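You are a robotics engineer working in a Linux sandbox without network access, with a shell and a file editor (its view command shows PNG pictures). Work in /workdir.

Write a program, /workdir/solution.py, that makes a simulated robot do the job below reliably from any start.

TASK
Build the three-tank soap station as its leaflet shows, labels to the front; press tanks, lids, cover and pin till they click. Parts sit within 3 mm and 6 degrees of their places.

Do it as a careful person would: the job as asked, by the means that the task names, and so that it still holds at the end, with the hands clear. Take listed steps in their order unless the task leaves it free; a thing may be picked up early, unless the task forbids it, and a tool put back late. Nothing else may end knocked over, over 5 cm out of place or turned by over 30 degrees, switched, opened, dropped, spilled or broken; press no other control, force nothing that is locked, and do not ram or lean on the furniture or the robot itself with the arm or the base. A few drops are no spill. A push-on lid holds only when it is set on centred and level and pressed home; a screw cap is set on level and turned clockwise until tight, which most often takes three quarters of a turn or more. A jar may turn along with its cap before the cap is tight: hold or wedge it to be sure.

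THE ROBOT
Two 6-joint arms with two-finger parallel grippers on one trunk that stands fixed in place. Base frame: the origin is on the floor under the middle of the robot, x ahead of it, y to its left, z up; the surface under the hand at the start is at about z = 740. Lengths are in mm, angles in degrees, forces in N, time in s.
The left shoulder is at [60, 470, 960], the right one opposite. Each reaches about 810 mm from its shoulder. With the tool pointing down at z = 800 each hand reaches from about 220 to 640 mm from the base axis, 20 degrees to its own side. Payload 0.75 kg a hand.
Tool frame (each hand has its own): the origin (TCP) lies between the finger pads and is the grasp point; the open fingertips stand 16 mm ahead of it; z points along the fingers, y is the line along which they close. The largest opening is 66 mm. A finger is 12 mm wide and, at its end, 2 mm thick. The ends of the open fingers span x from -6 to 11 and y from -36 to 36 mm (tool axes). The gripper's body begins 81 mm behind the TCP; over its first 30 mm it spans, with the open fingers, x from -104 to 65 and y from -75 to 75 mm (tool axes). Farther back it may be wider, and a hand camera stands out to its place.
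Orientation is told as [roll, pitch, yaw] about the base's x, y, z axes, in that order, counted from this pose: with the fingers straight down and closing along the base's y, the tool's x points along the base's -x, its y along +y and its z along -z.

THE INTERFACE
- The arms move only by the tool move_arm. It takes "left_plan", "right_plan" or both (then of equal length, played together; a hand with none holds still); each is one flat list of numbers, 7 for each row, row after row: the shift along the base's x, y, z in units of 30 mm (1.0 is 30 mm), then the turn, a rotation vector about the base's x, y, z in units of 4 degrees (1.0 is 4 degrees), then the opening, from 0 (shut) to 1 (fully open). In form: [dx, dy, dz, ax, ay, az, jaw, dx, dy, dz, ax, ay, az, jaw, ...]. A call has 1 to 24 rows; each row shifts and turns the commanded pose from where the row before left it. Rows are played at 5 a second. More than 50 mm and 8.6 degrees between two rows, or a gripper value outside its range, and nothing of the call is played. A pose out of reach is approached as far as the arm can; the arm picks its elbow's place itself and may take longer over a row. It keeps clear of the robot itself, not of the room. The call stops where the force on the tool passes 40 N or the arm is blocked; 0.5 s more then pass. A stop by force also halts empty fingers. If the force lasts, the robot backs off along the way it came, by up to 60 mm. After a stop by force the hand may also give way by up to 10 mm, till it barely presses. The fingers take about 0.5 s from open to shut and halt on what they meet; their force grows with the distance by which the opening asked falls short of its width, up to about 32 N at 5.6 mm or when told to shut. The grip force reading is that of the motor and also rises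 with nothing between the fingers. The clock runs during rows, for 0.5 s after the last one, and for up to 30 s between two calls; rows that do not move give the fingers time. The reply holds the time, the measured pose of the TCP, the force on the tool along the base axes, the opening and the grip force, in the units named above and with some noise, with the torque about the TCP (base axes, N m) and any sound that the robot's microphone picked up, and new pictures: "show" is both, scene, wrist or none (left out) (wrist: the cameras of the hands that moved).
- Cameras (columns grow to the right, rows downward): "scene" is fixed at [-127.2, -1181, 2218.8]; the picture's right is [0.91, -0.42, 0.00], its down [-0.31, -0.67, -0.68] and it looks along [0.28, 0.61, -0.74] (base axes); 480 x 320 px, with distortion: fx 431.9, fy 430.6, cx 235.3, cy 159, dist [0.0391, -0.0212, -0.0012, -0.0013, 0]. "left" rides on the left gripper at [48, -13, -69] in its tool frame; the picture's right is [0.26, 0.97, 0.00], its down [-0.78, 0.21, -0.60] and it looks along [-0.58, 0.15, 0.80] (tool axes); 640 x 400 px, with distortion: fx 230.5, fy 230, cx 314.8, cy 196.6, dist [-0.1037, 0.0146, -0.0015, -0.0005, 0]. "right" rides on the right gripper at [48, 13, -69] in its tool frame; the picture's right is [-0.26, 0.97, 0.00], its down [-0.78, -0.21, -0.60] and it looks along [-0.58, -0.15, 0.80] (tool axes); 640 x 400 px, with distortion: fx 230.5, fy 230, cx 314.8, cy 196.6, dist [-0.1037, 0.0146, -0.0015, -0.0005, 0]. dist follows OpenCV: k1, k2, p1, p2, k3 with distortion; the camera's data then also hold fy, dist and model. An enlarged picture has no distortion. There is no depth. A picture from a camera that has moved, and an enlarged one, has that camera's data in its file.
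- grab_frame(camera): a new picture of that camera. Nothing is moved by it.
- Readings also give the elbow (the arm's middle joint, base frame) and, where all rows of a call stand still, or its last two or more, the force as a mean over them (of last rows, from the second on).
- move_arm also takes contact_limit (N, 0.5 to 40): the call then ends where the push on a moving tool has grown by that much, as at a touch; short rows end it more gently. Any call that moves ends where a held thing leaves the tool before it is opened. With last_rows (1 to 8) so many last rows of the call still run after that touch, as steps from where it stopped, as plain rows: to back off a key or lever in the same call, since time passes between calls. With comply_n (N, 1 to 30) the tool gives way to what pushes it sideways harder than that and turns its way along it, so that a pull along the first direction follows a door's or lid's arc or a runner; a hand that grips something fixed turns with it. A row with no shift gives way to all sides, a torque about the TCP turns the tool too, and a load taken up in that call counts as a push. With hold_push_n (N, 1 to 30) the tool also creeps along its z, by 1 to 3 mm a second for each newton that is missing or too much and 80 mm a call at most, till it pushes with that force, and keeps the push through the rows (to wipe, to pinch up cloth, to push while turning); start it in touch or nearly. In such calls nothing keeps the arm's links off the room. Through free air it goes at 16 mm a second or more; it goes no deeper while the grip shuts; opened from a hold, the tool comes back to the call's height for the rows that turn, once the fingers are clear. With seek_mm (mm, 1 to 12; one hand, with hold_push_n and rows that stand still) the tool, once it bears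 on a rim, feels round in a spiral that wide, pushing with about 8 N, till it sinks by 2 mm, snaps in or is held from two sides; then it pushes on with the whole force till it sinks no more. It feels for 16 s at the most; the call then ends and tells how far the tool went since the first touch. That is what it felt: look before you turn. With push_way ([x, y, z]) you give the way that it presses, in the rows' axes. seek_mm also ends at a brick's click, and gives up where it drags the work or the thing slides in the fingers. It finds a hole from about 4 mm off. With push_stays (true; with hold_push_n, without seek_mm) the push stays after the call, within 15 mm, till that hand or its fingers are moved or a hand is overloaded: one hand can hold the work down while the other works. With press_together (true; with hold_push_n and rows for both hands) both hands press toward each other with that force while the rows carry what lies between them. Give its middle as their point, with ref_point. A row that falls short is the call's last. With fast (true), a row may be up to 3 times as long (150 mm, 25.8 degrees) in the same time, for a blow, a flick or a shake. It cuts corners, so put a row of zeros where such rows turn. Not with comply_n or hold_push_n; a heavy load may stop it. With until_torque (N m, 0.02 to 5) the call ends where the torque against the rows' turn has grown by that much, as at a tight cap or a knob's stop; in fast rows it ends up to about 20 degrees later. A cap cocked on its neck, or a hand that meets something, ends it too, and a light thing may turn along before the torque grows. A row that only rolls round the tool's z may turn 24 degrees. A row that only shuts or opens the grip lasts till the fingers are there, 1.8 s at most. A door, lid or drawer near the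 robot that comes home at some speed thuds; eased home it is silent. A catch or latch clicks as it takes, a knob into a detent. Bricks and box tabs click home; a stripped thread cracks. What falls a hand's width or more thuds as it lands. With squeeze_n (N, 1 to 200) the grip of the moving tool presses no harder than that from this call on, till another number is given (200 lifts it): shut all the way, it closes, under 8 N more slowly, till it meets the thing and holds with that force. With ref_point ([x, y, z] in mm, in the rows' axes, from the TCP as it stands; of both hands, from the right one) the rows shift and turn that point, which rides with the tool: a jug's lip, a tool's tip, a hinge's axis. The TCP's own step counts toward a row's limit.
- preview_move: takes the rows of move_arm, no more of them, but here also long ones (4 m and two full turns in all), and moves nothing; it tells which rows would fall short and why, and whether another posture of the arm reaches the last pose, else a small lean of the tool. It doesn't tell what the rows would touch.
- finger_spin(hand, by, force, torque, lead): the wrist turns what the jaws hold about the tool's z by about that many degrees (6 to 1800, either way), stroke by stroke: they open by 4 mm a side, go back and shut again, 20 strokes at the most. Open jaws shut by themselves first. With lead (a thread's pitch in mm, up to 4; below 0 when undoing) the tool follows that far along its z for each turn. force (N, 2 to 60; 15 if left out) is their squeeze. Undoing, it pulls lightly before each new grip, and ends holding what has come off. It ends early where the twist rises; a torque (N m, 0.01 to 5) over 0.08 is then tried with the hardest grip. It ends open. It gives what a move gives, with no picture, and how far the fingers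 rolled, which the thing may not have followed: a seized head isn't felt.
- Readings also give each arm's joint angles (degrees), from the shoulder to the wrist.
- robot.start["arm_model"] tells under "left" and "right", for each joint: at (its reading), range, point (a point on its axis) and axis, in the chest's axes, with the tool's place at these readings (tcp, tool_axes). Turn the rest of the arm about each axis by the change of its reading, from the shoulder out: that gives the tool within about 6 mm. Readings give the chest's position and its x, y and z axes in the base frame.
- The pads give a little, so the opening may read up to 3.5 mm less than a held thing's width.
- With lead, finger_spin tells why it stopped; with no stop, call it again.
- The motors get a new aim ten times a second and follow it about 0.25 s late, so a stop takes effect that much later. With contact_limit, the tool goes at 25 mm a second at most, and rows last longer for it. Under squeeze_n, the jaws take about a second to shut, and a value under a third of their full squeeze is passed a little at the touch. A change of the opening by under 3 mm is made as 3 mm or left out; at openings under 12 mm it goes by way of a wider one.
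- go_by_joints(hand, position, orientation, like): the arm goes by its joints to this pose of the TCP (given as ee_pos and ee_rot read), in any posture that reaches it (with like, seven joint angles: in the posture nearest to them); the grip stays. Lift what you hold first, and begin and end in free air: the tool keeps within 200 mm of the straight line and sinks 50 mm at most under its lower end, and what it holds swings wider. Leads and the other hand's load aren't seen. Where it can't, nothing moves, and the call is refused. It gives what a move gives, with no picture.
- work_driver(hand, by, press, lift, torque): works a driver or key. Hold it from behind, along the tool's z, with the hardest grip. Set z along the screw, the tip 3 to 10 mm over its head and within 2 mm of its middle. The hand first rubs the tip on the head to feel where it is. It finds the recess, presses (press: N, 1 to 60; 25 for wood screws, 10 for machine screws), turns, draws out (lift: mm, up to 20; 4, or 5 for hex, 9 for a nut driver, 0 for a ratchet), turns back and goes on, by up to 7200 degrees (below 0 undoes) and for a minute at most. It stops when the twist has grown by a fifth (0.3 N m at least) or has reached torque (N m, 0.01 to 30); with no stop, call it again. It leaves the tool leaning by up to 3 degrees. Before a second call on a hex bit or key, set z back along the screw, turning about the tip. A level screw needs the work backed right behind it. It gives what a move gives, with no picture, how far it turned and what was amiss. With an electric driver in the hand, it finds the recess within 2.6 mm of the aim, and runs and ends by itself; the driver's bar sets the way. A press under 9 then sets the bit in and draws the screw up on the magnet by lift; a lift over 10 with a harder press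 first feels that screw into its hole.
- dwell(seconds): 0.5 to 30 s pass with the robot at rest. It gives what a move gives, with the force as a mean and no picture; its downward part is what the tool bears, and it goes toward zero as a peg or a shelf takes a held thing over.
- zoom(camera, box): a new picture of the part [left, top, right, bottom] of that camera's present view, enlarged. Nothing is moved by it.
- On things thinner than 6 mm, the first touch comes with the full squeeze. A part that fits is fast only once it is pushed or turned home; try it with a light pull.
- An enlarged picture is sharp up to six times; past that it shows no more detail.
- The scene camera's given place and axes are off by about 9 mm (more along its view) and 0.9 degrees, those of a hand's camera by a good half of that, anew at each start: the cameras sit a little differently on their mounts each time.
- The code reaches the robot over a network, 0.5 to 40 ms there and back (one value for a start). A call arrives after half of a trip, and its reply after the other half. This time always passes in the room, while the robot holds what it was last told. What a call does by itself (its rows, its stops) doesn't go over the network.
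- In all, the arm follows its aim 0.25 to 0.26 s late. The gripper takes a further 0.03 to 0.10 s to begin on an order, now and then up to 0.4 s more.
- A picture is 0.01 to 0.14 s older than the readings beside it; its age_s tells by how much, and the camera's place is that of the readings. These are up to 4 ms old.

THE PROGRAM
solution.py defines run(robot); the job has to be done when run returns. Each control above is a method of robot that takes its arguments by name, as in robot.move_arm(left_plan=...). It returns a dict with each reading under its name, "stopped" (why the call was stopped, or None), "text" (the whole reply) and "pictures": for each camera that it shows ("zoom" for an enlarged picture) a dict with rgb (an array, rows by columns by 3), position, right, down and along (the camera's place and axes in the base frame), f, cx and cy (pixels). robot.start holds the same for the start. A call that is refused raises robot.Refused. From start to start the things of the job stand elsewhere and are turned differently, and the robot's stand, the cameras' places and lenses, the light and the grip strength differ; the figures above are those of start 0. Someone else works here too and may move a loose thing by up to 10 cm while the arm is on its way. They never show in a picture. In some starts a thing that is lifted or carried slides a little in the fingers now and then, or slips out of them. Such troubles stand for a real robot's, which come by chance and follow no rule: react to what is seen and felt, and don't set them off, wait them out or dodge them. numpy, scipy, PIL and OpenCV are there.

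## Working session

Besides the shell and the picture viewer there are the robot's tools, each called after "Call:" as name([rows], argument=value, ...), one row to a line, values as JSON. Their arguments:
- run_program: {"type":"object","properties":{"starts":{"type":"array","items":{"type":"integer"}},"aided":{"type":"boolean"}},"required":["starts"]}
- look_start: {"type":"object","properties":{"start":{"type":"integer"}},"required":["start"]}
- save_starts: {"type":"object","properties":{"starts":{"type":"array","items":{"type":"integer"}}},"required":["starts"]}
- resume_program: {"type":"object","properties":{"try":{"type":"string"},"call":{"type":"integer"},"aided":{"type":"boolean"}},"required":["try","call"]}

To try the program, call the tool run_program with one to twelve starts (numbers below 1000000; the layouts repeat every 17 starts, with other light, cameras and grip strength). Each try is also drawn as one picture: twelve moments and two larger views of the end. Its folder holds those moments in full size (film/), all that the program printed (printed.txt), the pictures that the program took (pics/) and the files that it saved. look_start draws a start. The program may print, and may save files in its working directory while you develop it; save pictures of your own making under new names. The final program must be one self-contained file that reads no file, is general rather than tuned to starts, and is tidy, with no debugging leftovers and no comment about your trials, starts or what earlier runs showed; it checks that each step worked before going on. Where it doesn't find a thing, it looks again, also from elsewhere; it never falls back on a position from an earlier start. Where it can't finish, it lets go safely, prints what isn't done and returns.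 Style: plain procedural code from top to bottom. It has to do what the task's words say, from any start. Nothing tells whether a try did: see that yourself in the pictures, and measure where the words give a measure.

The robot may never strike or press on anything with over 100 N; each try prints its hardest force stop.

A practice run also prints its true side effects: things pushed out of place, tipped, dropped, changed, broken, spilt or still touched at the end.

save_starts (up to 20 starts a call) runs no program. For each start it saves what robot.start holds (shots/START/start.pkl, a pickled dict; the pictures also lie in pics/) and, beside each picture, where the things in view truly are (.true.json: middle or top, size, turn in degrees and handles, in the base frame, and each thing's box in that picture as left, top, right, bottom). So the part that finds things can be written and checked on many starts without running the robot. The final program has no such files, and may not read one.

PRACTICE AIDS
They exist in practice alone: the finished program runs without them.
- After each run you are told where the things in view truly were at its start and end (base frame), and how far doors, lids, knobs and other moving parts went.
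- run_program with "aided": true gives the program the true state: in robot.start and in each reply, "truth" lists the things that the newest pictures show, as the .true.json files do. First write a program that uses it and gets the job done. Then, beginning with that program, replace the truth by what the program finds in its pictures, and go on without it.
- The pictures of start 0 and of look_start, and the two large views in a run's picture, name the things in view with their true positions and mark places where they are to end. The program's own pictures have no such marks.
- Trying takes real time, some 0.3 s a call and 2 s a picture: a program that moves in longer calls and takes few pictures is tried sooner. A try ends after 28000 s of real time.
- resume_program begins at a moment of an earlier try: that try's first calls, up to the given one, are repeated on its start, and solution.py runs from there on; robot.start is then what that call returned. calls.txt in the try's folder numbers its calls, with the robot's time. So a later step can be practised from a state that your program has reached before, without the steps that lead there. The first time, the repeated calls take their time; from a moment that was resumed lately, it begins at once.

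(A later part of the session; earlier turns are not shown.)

Call:
run_program(starts=[59,60,61,62,63], aided=false)

```text
start 59: the program ran to its end; ended at 1420 s after 928 calls; force stops 0; side effects: none; picture: runs/039_start59/film.png
truly, at the start (base frame, mm): drip pan middle [509.0, 290.0, 758.0], turned -90.0 degrees; pump unit middle [295.0, 355.0, 778.0], turned -90.0 degrees; green push plate middle [423.0, 184.0, 760.0], turned 124.0 degrees; pump unit middle [295.0, 280.0, 778.0], turned -90.0 degrees; orange push plate middle [415.0, 368.0, 768.0], turned 129.0 degrees; pump unit middle [419.0, 279.0, 776.0], turned 82.0 degrees; blue push plate middle [445.0, 424.0, 758.0], turned -174.0 degrees; soap tank middle [540.0, -370.0, 799.0], turned -90.0 degrees; soap lid middle [425.0, -280.0, 758.0], turned -90.0 degrees; lotion tank middle [540.0, -190.0, 799.0], turned -90.0 degrees; lotion lid middle [413.0, -388.0, 758.0], turned -64.0 degrees; gel tank middle [540.0, -280.0, 799.0], turned -90.0 degrees; gel lid middle [288.0, -64.0, 758.0], turned 49.0 degrees; top cover middle [315.0, -280.0, 772.0], turned -90.0 degrees; lock pin middle [446.0, -162.0, 756.0], turned -28.0 degrees; tank stand middle [445.0, 0.0, 850.0], turned -90.0 degrees
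truly, at the end (base frame, mm): drip pan middle [429.0, 0.0, 768.0], turned -90.0 degrees; green push plate middle [413.0, 60.0, 818.0], turned -90.0 degrees; orange push plate middle [413.0, 0.0, 818.0], turned -90.0 degrees; blue push plate middle [413.0, -61.0, 818.0], turned -90.0 degrees; soap tank middle [450.0, 60.0, 881.0], turned -90.0 degrees; soap lid middle [450.0, 60.0, 933.0], turned -90.0 degrees; lotion tank middle [450.0, 0.0, 881.0], turned -90.0 degrees; lotion lid middle [450.0, 0.0, 933.0], turned -90.0 degrees; gel tank middle [450.0, -60.0, 881.0], turned -90.0 degrees; gel lid middle [450.0, -60.0, 933.0], turned -90.0 degrees; top cover middle [450.0, 0.0, 956.0], turned 90.0 degrees; lock pin middle [450.0, 0.0, 981.0], turned 90.0 degrees
something has been moved
The soap station is built.

start 60: the program ran to its end; ended at 1747 s after 1165 calls; force stops 0; side effects: none; picture: runs/039_start60/film.png
truly, at the start (base frame, mm): drip pan middle [609.0, 240.0, 758.0], turned -90.0 degrees; pump unit middle [450.0, 291.0, 776.0], turned 49.0 degrees; green push plate middle [475.0, 101.0, 768.0], turned -15.0 degrees; pump unit middle [395.0, 230.0, 778.0], turned -90.0 degrees; orange push plate middle [515.0, 318.0, 768.0], turned 52.0 degrees; pump unit middle [383.0, 352.0, 776.0], turned -44.0 degrees; blue push plate middle [524.0, 168.0, 768.0], turned 16.0 degrees; soap tank middle [640.0, -420.0, 799.0], turned -90.0 degrees; soap lid middle [525.0, -330.0, 758.0], turned -90.0 degrees; lotion tank middle [624.0, -195.0, 773.0], turned -3.0 degrees; lotion lid middle [559.0, -412.0, 758.0], turned -170.0 degrees; gel tank middle [640.0, -330.0, 799.0], turned -90.0 degrees; gel lid middle [356.0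, -344.0, 758.0], turned -101.0 degrees; top cover middle [445.0, -416.0, 768.0], turned -87.0 degrees; lock pin middle [562.0, -182.0, 756.0], turned 172.0 degrees; tank stand middle [545.0, -50.0, 850.0], turned -90.0 degrees
truly, at the end (base frame, mm): drip pan middle [530.0, -48.0, 768.0], turned -90.0 degrees; green push plate middle [514.0, 10.0, 818.0], turned -90.0 degrees; orange push plate middle [514.0, -50.0, 818.0], turned -90.0 degrees; blue push plate middle [514.0, -110.0, 818.0], turned -90.0 degrees; soap tank middle [551.0, 10.0, 881.0], turned -90.0 degrees; soap lid middle [551.0, 10.0, 933.0], turned -90.0 degrees; lotion tank middle [551.0, -50.0, 881.0], turned -90.0 degrees; lotion lid middle [551.0, -50.0, 933.0], turned 90.0 degrees; gel tank middle [551.0, -110.0, 881.0], turned -90.0 degrees; gel lid middle [551.0, -110.0, 933.0], turned 90.0 degrees; top cover middle [551.0, -50.0, 956.0], turned -90.0 degrees; lock pin middle [551.0, -50.0, 981.0], turned 90.0 degrees
the green push plate does not lie as it did
The soap station is built.

start 61: the program ran to its end; ended at 1547 s after 1025 calls; force stops 0; side effects: none; picture: runs/039_start61/film.png
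truly, at the start (base frame, mm): drip pan middle [570.0, 121.0, 758.0], turned 102.0 degrees; pump unit middle [382.0, 183.0, 776.0], turned -40.0 degrees; green push plate middle [417.0, 7.0, 770.0], turned 18.0 degrees; pump unit middle [345.0, 130.0, 778.0], turned -90.0 degrees; orange push plate middle [466.0, 187.0, 768.0], turned 142.0 degrees; pump unit middle [345.0, 55.0, 778.0], turned -90.0 degrees; blue push plate middle [445.0, 325.0, 750.0], turned 19.0 degrees; soap tank middle [590.0, -520.0, 799.0], turned -90.0 degrees; soap lid middle [489.0, -448.0, 758.0], turned 64.0 degrees; lotion tank middle [590.0, -340.0, 799.0], turned -90.0 degrees; lotion lid middle [475.0, -520.0, 758.0], turned -90.0 degrees; gel tank middle [590.0, -430.0, 799.0], turned -90.0 degrees; gel lid middle [485.0, -355.0, 758.0], turned -46.0 degrees; top cover middle [365.0, -430.0, 772.0], turned -90.0 degrees; lock pin middle [315.0, -144.0, 756.0], turned -11.0 degrees; tank stand middle [495.0, -150.0, 850.0], turned -90.0 degrees
truly, at the end (base frame, mm): drip pan middle [480.0, -150.0, 768.0], turned -90.0 degrees; green push plate middle [464.0, -90.0, 818.0], turned -90.0 degrees; orange push plate middle [464.0, -150.0, 818.0], turned -90.0 degrees; blue push plate middle [464.0, -209.0, 818.0], turned -90.0 degrees; soap tank middle [501.0, -90.0, 881.0], turned -90.0 degrees; lotion tank middle [501.0, -150.0, 881.0], turned -90.0 degrees; lotion lid middle [501.0, -150.0, 933.0], turned -90.0 degrees; gel tank middle [501.0, -210.0, 881.0], turned -90.0 degrees; gel lid middle [501.0, -210.0, 933.0], turned -90.0 degrees; top cover middle [501.0, -150.0, 956.0], turned 90.0 degrees; lock pin middle [501.0, -150.0, 981.0], turned 92.0 degrees
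the green push plate does not lie as it did
The soap station is built.

start 62: the program ran to its end; ended at 2079 s after 1256 calls; force stops 0; side effects: none; picture: runs/039_start62/film.png
truly, at the start (base frame, mm): drip pan middle [509.0, 190.0, 758.0], turned -90.0 degrees; pump unit middle [295.0, 255.0, 778.0], turned -90.0 degrees; green push plate middle [457.0, 55.0, 768.0], turned -79.0 degrees; pump unit middle [295.0, 180.0, 778.0], turned -90.0 degrees; orange push plate middle [436.0, 213.0, 768.0], turned -84.0 degrees; pump unit middle [295.0, 105.0, 778.0], turned -90.0 degrees; blue push plate middle [409.0, 370.0, 750.0], turned 18.0 degrees; soap tank middle [524.0, -506.0, 773.0], turned -139.0 degrees; soap lid middle [425.0, -380.0, 758.0], turned -90.0 degrees; lotion tank middle [521.0, -267.0, 773.0], turned -117.0 degrees; lotion lid middle [445.0, -486.0, 758.0], turned 74.0 degrees; gel tank middle [540.0, -380.0, 799.0], turned -90.0 degrees; gel lid middle [358.0, -178.0, 758.0], turned 179.0 degrees; top cover middle [315.0, -380.0, 772.0], turned -90.0 degrees; lock pin middle [299.0, 20.0, 756.0], turned 117.0 degrees; tank stand middle [445.0, -100.0, 850.0], turned -90.0 degrees
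truly, at the end (base frame, mm): drip pan middle [430.0, -98.0, 768.0], turned -90.0 degrees; pump unit middle [451.0, -159.0, 822.0], turned 10.0 degrees; green push plate middle [414.0, -38.0, 818.0], turned -90.0 degrees; pump unit middle [451.0, -99.0, 822.0], turned 173.0 degrees; orange push plate middle [414.0, -98.0, 818.0], turned -90.0 degrees; pump unit middle [451.0, -39.0, 822.0], turned -104.0 degrees; blue push plate middle [414.0, -159.0, 818.0], turned -90.0 degrees; soap tank middle [451.0, -39.0, 881.0], turned -90.0 degrees; soap lid middle [451.0, -39.0, 933.0], turned -90.0 degrees; lotion tank middle [451.0, -99.0, 881.0], turned -90.0 degrees; lotion lid middle [451.0, -99.0, 933.0], turned -90.0 degrees; gel tank middle [451.0, -159.0, 881.0], turned -90.0 degrees; gel lid middle [451.0, -159.0, 933.0], turned -90.0 degrees; top cover middle [451.0, -99.0, 956.0], turned 90.0 degrees; lock pin middle [452.0, -99.0, 982.0], turned 90.0 degrees
something has been moved
the right arm stopped: stopped in row 11 (right hand): the held thing left the tool; the commanded pose is now the measured one
the blue push plate has slid too far to be fitted
the blue push plate has slid too far to be fitted
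The soap station is built.

start 63: the program ran to its end; ended at 1653 s after 1067 calls; force stops 0; side effects: none; picture: runs/039_start63/film.png
truly, at the start (base frame, mm): drip pan middle [558.0, 110.0, 758.0], turned 74.0 degrees; pump unit middle [345.0, 205.0, 778.0], turned -90.0 degrees; green push plate middle [405.0, -126.0, 768.0], turned -178.0 degrees; pump unit middle [379.0, 145.0, 776.0], turned 166.0 degrees; orange push plate middle [433.0, 210.0, 772.0], turned -90.0 degrees; pump unit middle [418.0, 67.0, 776.0], turned 131.0 degrees; blue push plate middle [477.0, 321.0, 750.0], turned -17.0 degrees; soap tank middle [608.0, -551.0, 773.0], turned -38.0 degrees; soap lid middle [475.0, -430.0, 758.0], turned -90.0 degrees; lotion tank middle [590.0, -340.0, 799.0], turned -90.0 degrees; lotion lid middle [523.0, -513.0, 758.0], turned 34.0 degrees; gel tank middle [590.0, -430.0, 799.0], turned -90.0 degrees; gel lid middle [509.0, -311.0, 758.0], turned 99.0 degrees; top cover middle [365.0, -430.0, 772.0], turned -90.0 degrees; lock pin middle [298.0, -265.0, 749.0], turned 112.0 degrees; tank stand middle [495.0, -150.0, 850.0], turned -90.0 degrees
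truly, at the end (base frame, mm): drip pan middle [480.0, -149.0, 768.0], turned -90.0 degrees; green push plate middle [463.0, -90.0, 818.0], turned -90.0 degrees; orange push plate middle [463.0, -149.0, 818.0], turned -90.0 degrees; blue push plate middle [463.0, -209.0, 818.0], turned -90.0 degrees; soap tank middle [500.0, -90.0, 881.0], turned -90.0 degrees; soap lid middle [500.0, -90.0, 933.0], turned -90.0 degrees; lotion tank middle [500.0, -150.0, 881.0], turned -90.0 degrees; lotion lid middle [500.0, -150.0, 933.0], turned -90.0 degrees; gel tank middle [500.0, -210.0, 881.0], turned -90.0 degrees; gel lid middle [500.0, -210.0, 933.0], turned 90.0 degrees; top cover middle [500.0, -150.0, 956.0], turned 90.0 degrees; lock pin middle [500.0, -150.0, 981.0], turned 85.0 degrees
the drip pan does not lie as it did
The soap station is built.
```

```bash
cd /workdir && python3 dev/endpics.py runs/039_start59 runs/039_start60 runs/039_start61 runs/039_start62 runs/039_start63; cat dev/endpics.py; ls runs/039_start63
```

```text
import sys,glob,os,cv2,numpy as np
ims=[]
for run in sys.argv[1:]:
    fs=sorted(glob.glob(run+'/pics/*.png'),key=lambda f:int(os.path.basename(f).split('_')[0]))
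    wide=[f for f in fs if 'zoom' not in f]
    end=sorted(glob.glob(run+'/film/*.png'))[-1]
    for f in [end,wide[-3],wide[-1]]:
        im=cv2.resize((255*(cv2.imread(f)/255.)**.75).astype(np.uint8),(560,350),interpolation=cv2.INTER_AREA)
        cv2.putText(im,os.path.basename(run)+' '+os.path.basename(f)[:-4],(5,20),0,.55,(0,0,255),2); ims.append(im)
cv2.imwrite('/workdir/dev/m.png',np.vstack([np.hstack(ims[i:i+3]) for i in range(0,len(ims),3)]))
calls.txt
film
film.png
pics
printed.txt
solution.py
```

View /workdir/dev/m.png

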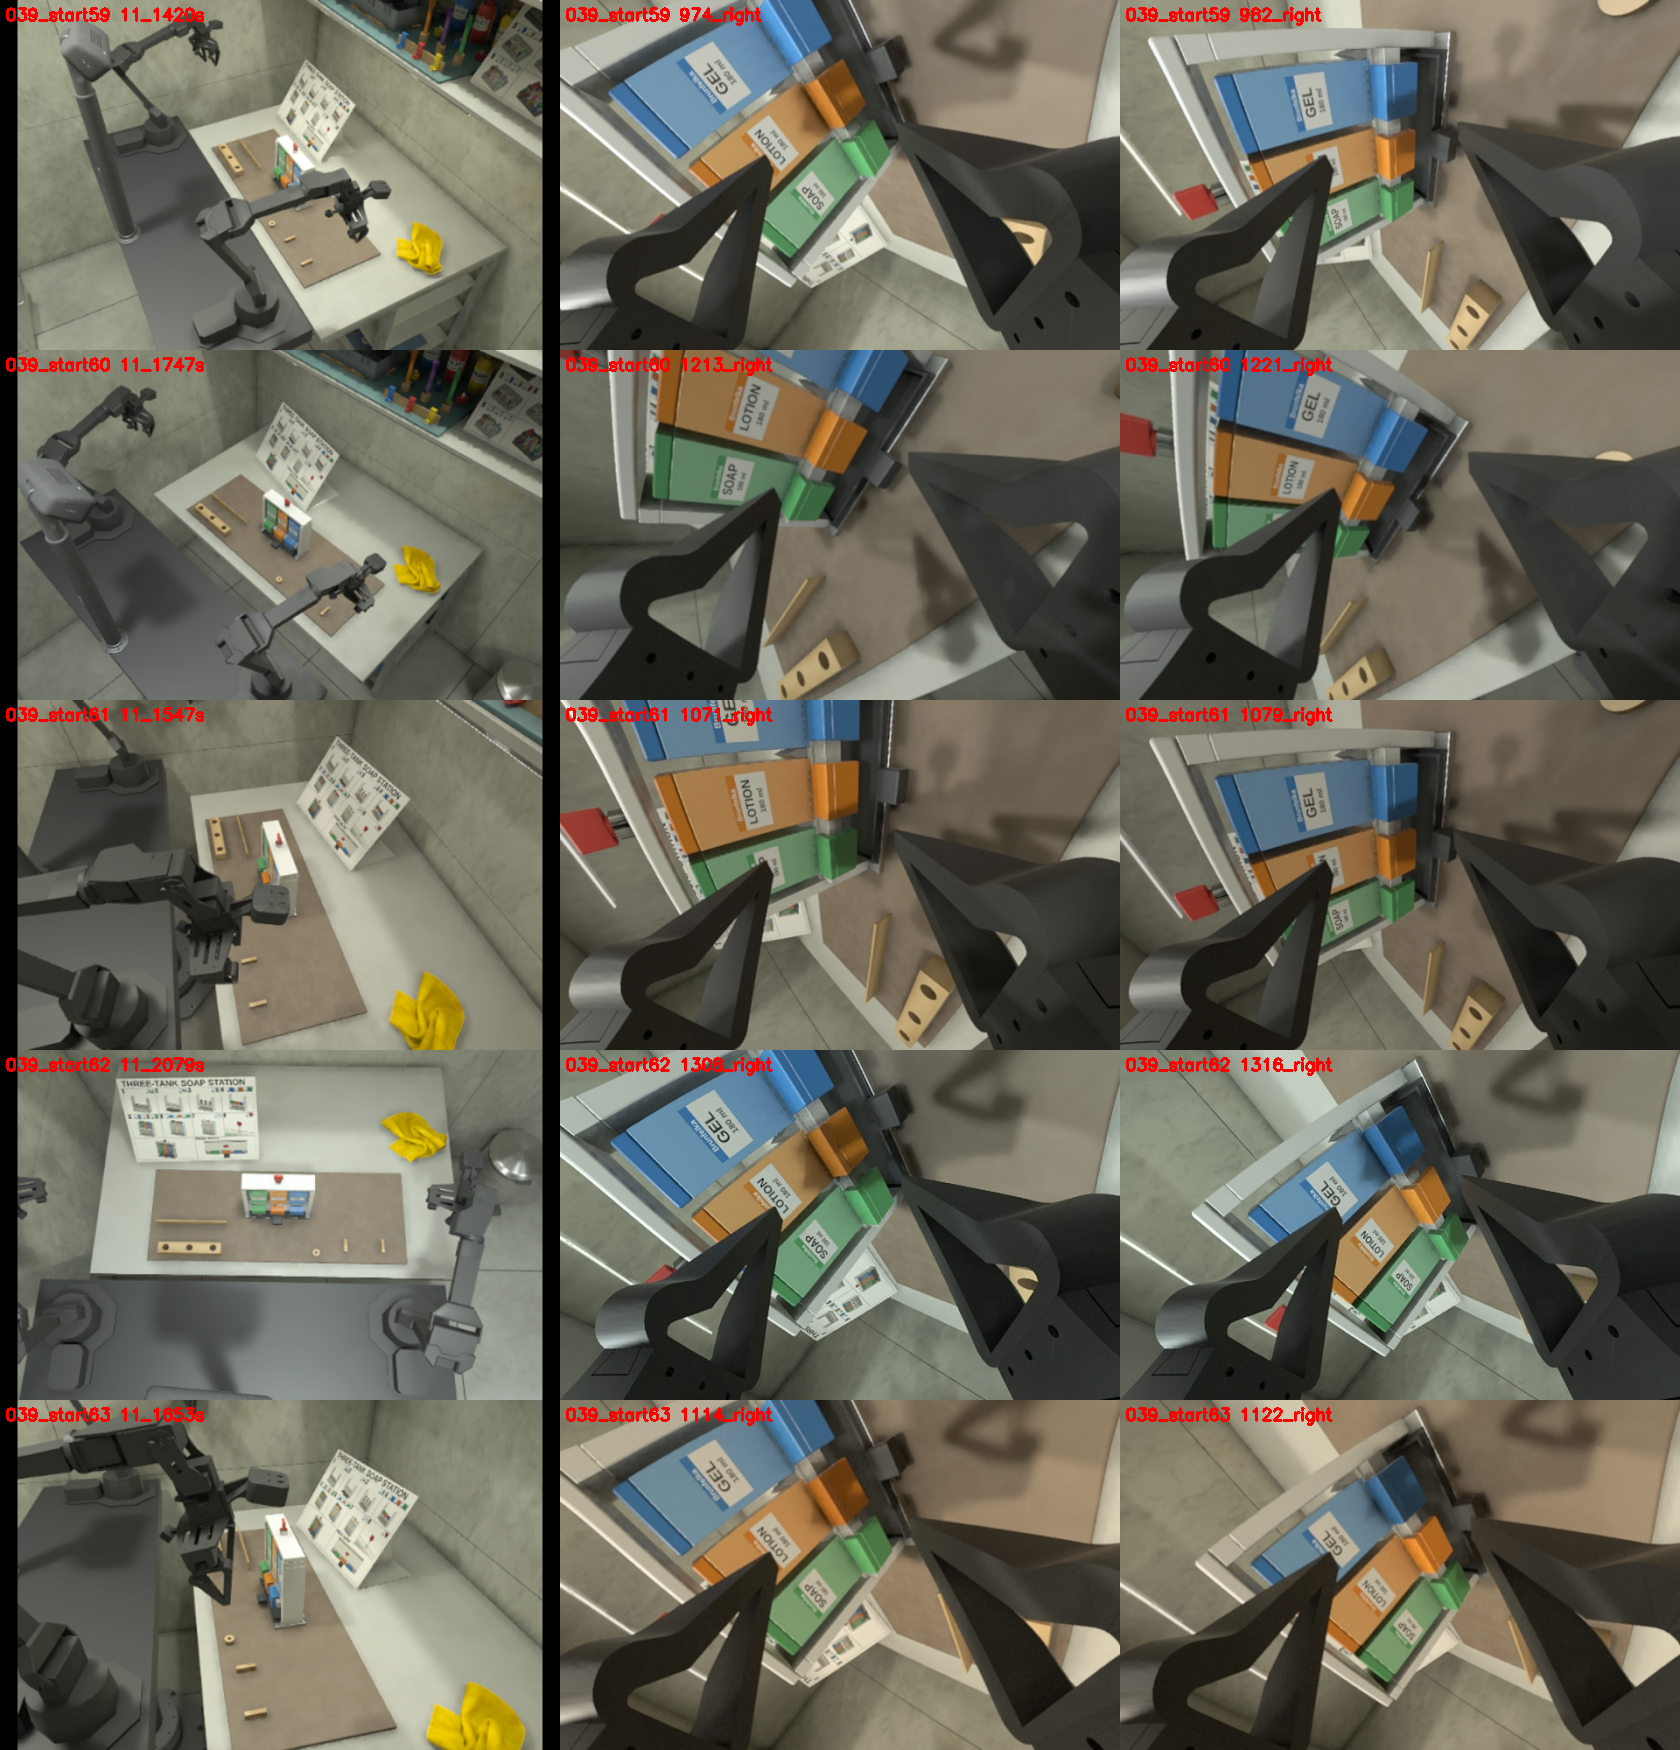

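```bash
cd /workdir && ls src dev; grep -n -i "pin" solution.py | head -80
```

```text
dev:
V1.pkl
ba_stand.py
body.py
build.py
cal1.py
cal2.py
cal3.py
dbg.py
e1.py
ed.py
endpics.py
f.sh
finger.pkl
fit_board.py
fit_cover.py
fit_finger.py
fit_finger0.py
fit_finger2.py
fit_parts.py
fit_parts2.py
fit_pin.py
fit_stand.py
fr.py
lg.sh
lib.py
lint.py
m.png
m1.png
mont.py
mos.png
mos.py
ortho.py
plat.py
presses.py
s_T.pkl
s_corr.pkl
scenes.png
solution_035.py
solution_final_a.py
sum.sh
t1.py
t_collect.py
t_find.py
t_fing.py
t_fing2.py
t_graze.py
t_load.py
t_mc.py
t_motion.py
t_plan.py
t_plan2.py
t_seat.py
t_slid.py
t_slid2.py
t_stop.py
t_strip.py
t_survey.py
t_top.py
t_why.py
t_work.py
t_x.py
takes.py
tidy1.py
truths.py
v1.py
v2.py
v3.py
v4.py
v5.py
v6.py
v7.py
xlib.py

src:
10_geom.py
20_shapes.py
25_arm.py
30_vision.py
40_motion.py
45_calib.py
50_route.py
55_kinds.py
60_find.py
70_plan.py
80_work.py
90_main.py
2:top cover, lock pin. Things are found by fitting their edges to the pictures of the hand cameras, and the same
285:def pin_parts():
991:# Keeping clear of things: the hand's outline, routes and places to look from
1223:PIN = make_kind("lock pin", pin_parts(), (100, 3000), 2, [(1, 0, 0.186), (1, 0, -0.32), EZ, EY], {0: 0},
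1247:    return parts + [make_part(COVER.name, COVER, None), make_part(PIN.name, PIN, "red")]
1700:    return np.array([(-35 if kind is PIN else -58, 0, kind.depth + 16), (0, 0, kind.depth + 8), (0, 0, 0.0)])
2274:    press_home(cell, arm, shifted(above, -11 * EZ), part.kind is not PIN)
2501:    for kind in (PAN, PUMP, PLATE, TANK, LID, COVER, PIN):
2503:        if kind is LID or kind is PIN:
2504:            touch_up(cell, restore_clicks, parts_of(cell, LID) if kind is LID else parts_of(cell, COVER, PIN))
```

```bash
cd /workdir && for r in runs/03[3-9]_*; do f=$(ls $r/*.txt | tr '\n' ' '); echo $r $f | cut -c1-150; done | head -10; tail -5 runs/039_start63/calls.txt; cat runs/039_start63/printed.txt; ls runs/039_start63/film
```

```text
runs/033_start31 runs/033_start31/calls.txt runs/033_start31/log.txt runs/033_start31/printed.txt
runs/033_start33 runs/033_start33/calls.txt runs/033_start33/log.txt runs/033_start33/printed.txt
runs/033_start34 runs/033_start34/calls.txt runs/033_start34/log.txt runs/033_start34/printed.txt
runs/033_start35 runs/033_start35/calls.txt runs/033_start35/log.txt runs/033_start35/printed.txt
runs/033_start36 runs/033_start36/calls.txt runs/033_start36/log.txt runs/033_start36/printed.txt
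runs/033_start37 runs/033_start37/calls.txt runs/033_start37/log.txt runs/033_start37/printed.txt
runs/034_start38 runs/034_start38/calls.txt runs/034_start38/log.txt runs/034_start38/printed.txt
runs/034_start39 runs/034_start39/calls.txt runs/034_start39/log.txt runs/034_start39/printed.txt
runs/034_start40 runs/034_start40/calls.txt runs/034_start40/log.txt runs/034_start40/printed.txt
runs/034_start41 runs/034_start41/calls.txt runs/034_start41/log.txt runs/034_start41/printed.txt
1063 1644.7 s grab_frame
1064 1644.7 s zoom
1065 1647.4 s move_arm
1066 1648.5 s move_arm
1067 1652.9 s move_arm
the drip pan does not lie as it did
The soap station is built.
00_0s.png
01_41s.png
02_97s.png
03_187s.png
04_261s.png
05_417s.png
06_572s.png
07_878s.png
08_1032s.png
09_1207s.png
10_1489s.png
11_1653s.png
```

```bash
cd /workdir && sed -n 1,60p solution.py; sed -n 275,305p solution.py; sed -n 1185,1250p solution.py
```

```text
"""Builds the three-tank soap station in its leaflet's order: drip pan, pumps, push plates, tanks, lids,
top cover, lock pin. Things are found by fitting their edges to the pictures of the hand cameras, and the same
pictures tell how the arms err. Each part is checked in the hand and again in its seat."""

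import contextlib
import functools
import itertools
from types import SimpleNamespace as Record

import cv2
import numpy as np
from scipy.spatial import ConvexHull
from scipy.spatial.transform import Rotation

# ----------------------------------------------------------------------------
# Rigid poses (4 x 4, mm) and small steps (3 shifts in mm, 3 turns in degrees)
# ----------------------------------------------------------------------------

DEG = np.pi / 180
EX, EY, EZ = np.eye(3)


def unit(v):
    return v / np.maximum(np.linalg.norm(v, axis=-1, keepdims=True), 1e-9)


def turn(axis, degrees):
    """Rotation matrices; like the helpers below, it also takes stacks."""
    vector = np.asarray(axis, float) * (np.asarray(degrees, float)[..., None] * DEG)
    return Rotation.from_rotvec(vector.reshape(-1, 3)).as_matrix().reshape(*vector.shape, 3)


def rotvec(R):
    return Rotation.from_matrix(R.reshape(-1, 3, 3)).as_rotvec().reshape(R.shape[:-1]) / DEG


def pose(position=(0, 0, 0), R=np.eye(3)):
    T = np.zeros((*np.broadcast_shapes(np.shape(position)[:-1], R.shape[:-2]), 4, 4))
    T[..., :3, :3], T[..., :3, 3], T[..., 3, 3] = R, position, 1
    return T


def inv(T):
    R = np.swapaxes(T[..., :3, :3], -1, -2)
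    return pose(-(R @ T[..., :3, 3:])[..., 0], R)


def apply(T, points):
    origin = T[..., :3, 3] if T.ndim == 2 or np.ndim(points) == 1 else T[..., None, :3, 3]
    return np.asarray(points, float) @ np.swapaxes(T[..., :3, :3], -1, -2) + origin


def shifted(T, shift):
    return pose(T[..., :3, 3] + shift, T[..., :3, :3])


def stepped(T, step):
    """T shifted, and turned about its own origin, in the axes of its parent frame."""
    step = np.asarray(step, float)
    return pose(T[..., :3, 3] + step[..., :3], turn(step[..., 3:], 1) @ T[..., :3, :3])
def lid_parts():
    return [box(-23, 23, -26, 26, 6.3, 17, 1.4), box(-20, 20, -23, 23, 0, 6.3, 1.0)]


def cover_parts():
    pegs = [lathe(0, y, (2.8, 0), (4, 2), (4, 12)) for y in (-101, 101)]
    boss = [lathe(0, 0, (9.8, 22), (9.8, 35.5)), outline(circle(0, 0, 35.5, 4.4))]
    return [box(-25, 25, -107.8, 107.8, 12, 21.8, 1.5), *boss, *pegs]


def pin_parts():
    flag = box(-3, 3, -12.6, 12.6, 13.9, 35.3, 1.8)
    return [lathe(0, 0, (2.4, 0), (3.9, 1.4), (3.9, 10.8)), lathe(0, 0, (6.9, 10.8), (6.9, 13.9)), flag]


def finger_parts(side):
    """One finger with its tip's inner face at y = 0, in the tool's frame."""
    def inner(z):
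        return 0.1 * (16 - z)

    wedge = [(x, y, 16) for x in (-2, 8.1) for y in (0, 1.65)] + [(-14, 25.5, -37.5)]
    wedge += [(x, y, z) for x, z in ((18.7, -37.5), (18.7, -55), (-27.3, -55)) for y in (inner(z), 25.5)]
    knuckle = [(x, y, z) for x, z, _ in circle(18.3, -49.4, 0, 9.1, 16) for y in (inner(z), 25.5)]
    window = [(x, inner(z), z) for x, z in ((1.85, -1.2), (10.2, -43.4), (-15.4, -49.1))]
    mirror = np.array([1, side, 1])
    return [solid(wedge * mirror), solid(knuckle * mirror), box(-15, 19.4, 7.3 * side, 25.5 * side, -81, -55),
            outline(window * mirror, (0, -side, 0))]


def moved_parts(parts, shift):
    return [outline(p.points + shift, p.edges[0][2]) if p.planes is None else solid(p.points + shift, p.bevel)
    shape = make_shape(parts, 1.5, 0.8)
    rests = np.array([rest_pose(shape, down) for down in downs])
    return Record(name=name, solids=parts, shape=shape, sketch=make_shape(parts, 4, 0.8),
                  points=surface_points(shape.solids, 5), rests=rests, steady=steady,
                  turns=pose(R=turn(EZ, np.arange(symmetry) * 360 / symmetry)), grips=make_grips(shape, holds),
                  area=area, seat=np.array(seat, float), depth=depth, press=press)


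PAN = make_kind("drip pan", pan_parts(), (5000, 60000), 1, [-EZ, (0.06, 0, 1)], {0: 0},
                [((-51, 0, 9), EY, 29, 0), ((34.7, 0, 10), EX, 2.5, 25), ((-34.7, 35, 10), EX, 2.5, 25),
                 ((-34.7, -35, 10), EX, 2.5, 25)], (-4, 0, 10), 0)
PUMP = make_kind("pump", pump_parts(), (100, 5000), 24, [-EZ, (1, 0, -0.227), EZ], {1: 0},
                 [((0, 0, 45), EY, 16, 0), ((0, 0, 22), EY, 20, 5)], (5, 0, 46), 32)
PLATE = make_kind("push plate", plate_parts(), (250, 5000), 1, [-EZ, -EX, (1, 0, -0.78), EY, -EY, EZ, EX],
                  {6: 0, 1: 0, 0: 100},
                  [((-3, 0, 30), EY, 44, 0), ((-5, 0, 22), EY, 44, 2), ((-5, 0, 12), EY, 44, 15),
                   ((-8, 0, 29), EY, 44, 3), ((-4, 0, 33), EY, 44, 3), ((0, 0, 35), EY, 44, 6),
                   ((7, 0, 32), EY, 44, 12), ((0, 0, 32), EX, 19.5, 20),
                   ((-5, 15, 20), EX, 9.3, 25), ((-5, -15, 20), EX, 9.3, 25),
                   ((-5, 0, 18), EZ, 36, 15), ((-5, 12, 18), EZ, 36, 20), ((-5, -12, 18), EZ, 36, 20)],
                  (-32.2, 0, 50), 15.1)
TANK = make_kind("tank", tank_parts(), (1300, 15000), 1, [-EZ, -EX, EX, EY, -EY, EZ], dict.fromkeys(range(5), 0),
                 [((0, 0, 86), EX, 46, 0), ((0, 0, 65), EX, 46, 3), ((0, 0, 86), EY, 52, 2),
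                  ((0, 0, 55), EY, 52, 4), ((0, 0, 20), EX, 46, 12), ((0, 0, 20), EY, 52, 12),
                  ((14, 0, 92), EY, 52, 20), ((14, 0, 7), EY, 52, 25), ((0, -14, 86), EX, 46, 8),
                  ((0, 14, 86), EX, 46, 8), ((-14, 0, 86), EY, 52, 10), ((0, -16, 92), EX, 46, 30),
                  ((0, 16, 92), EX, 46, 30), ((-21.85, 0, 89), EX, 2.3, 25), ((21.85, 0, 89), EX, 2.3, 25)]
                 + [((-21.85, y, 92.5), EX, 2.3, 35) for y in (-10, 0, 10)]
                 + [((4, y, 92), EY, 2.3, 35) for y in (-24.85, 24.85)],
                 (5, 0, 81.8), 16.2, [])
LID = make_kind("lid", lid_parts(), (700, 7000), 2, [-EZ, EZ, (1, 0, -0.38), (0, 1, -0.38), EX, EY],
                {0: 0, 1: 0, 4: 200, 5: 200},
                [((0, 0, 14), EX, 46, 0), ((0, 0, 14), EY, 52, 2), ((0, -14, 14), EX, 46, 8), ((0, 14, 14), EX, 46, 8),
                 ((-12, 0, 14), EY, 52, 10), ((12, 0, 14), EY, 52, 10)], (5, 0, 174), 6, [(0, 0, 17)])
COVER = make_kind("top cover", cover_parts(), (4000, 50000), 2, [(0.54, 0, -1), -EZ, (0.9, 0, 1), EX], {0: 0, 3: 200},
                  [((0, y, 18), EX, 50, abs(y) / 3) for y in (0, -25, 25)]
                  + [((0, 0, 30), line, 20, 8) for line in turn(EZ, np.arange(0, 180, 22.5)) @ EX],
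                  (5, 0, 188), 12, [(0, y, 22) for y in (-22, 22, -90, 90)])
PIN = make_kind("lock pin", pin_parts(), (100, 3000), 2, [(1, 0, 0.186), (1, 0, -0.32), EZ, EY], {0: 0},
                [((x, 0, 21), EY, 26, 4 * abs(x)) for x in (-4, -2.5, -1, 1, 2.5, 4)]
                + [((x, 0, 18), EY, 26, 8 + 4 * abs(x)) for x in (-3, -1.5, 1.5, 3)]
                + [((x, 0, 18), turn(EY, slope) @ EZ, 35.5, 25) for x in (-1, -2.5) for slope in (-10.5, 9)]
                + [((0, 0, 28), EX, 6, 3)],
                (5, 0, 213), 11, [(0, 0, 36)])
BAYS = (("orange", "lotion", 0), ("green", "soap", 60), ("blue", "gel", -60))


def make_part(name, kind, colour, y=0):
    """The tint is the colour to follow it by from near, where a tank's glossy walls look grey.
    Fumbles and misfits are the grips that have failed to lift it and to seat it."""
    return Record(name=name, kind=kind, shape=kind.shape, colour=colour, tint=None if kind is TANK else colour,
                  seat=pose(kind.seat + y * EY), T=None, last=None, sure=False, ambiguous=False, fitted=False,
                  clicked=False, done=False, fumbles=[], misfits=[], misses=[], failures=0, blocked=0)


def make_parts():
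    """All parts, in the leaflet's order."""
    parts = [make_part(PAN.name, PAN, None)]
    parts += [make_part(f"{soap} pump", PUMP, None, y) for _, soap, y in BAYS]
    parts += [make_part(f"{colour} push plate", PLATE, colour, y) for colour, _, y in BAYS]
    parts += [make_part(f"{soap} tank", TANK, colour.replace("orange", "amber"), y) for colour, soap, y in BAYS]
    parts += [make_part(f"{soap} lid", LID, colour, y) for colour, soap, y in BAYS]
    return parts + [make_part(COVER.name, COVER, None), make_part(PIN.name, PIN, "red")]


# ----------------------------------------------------------------------------
```

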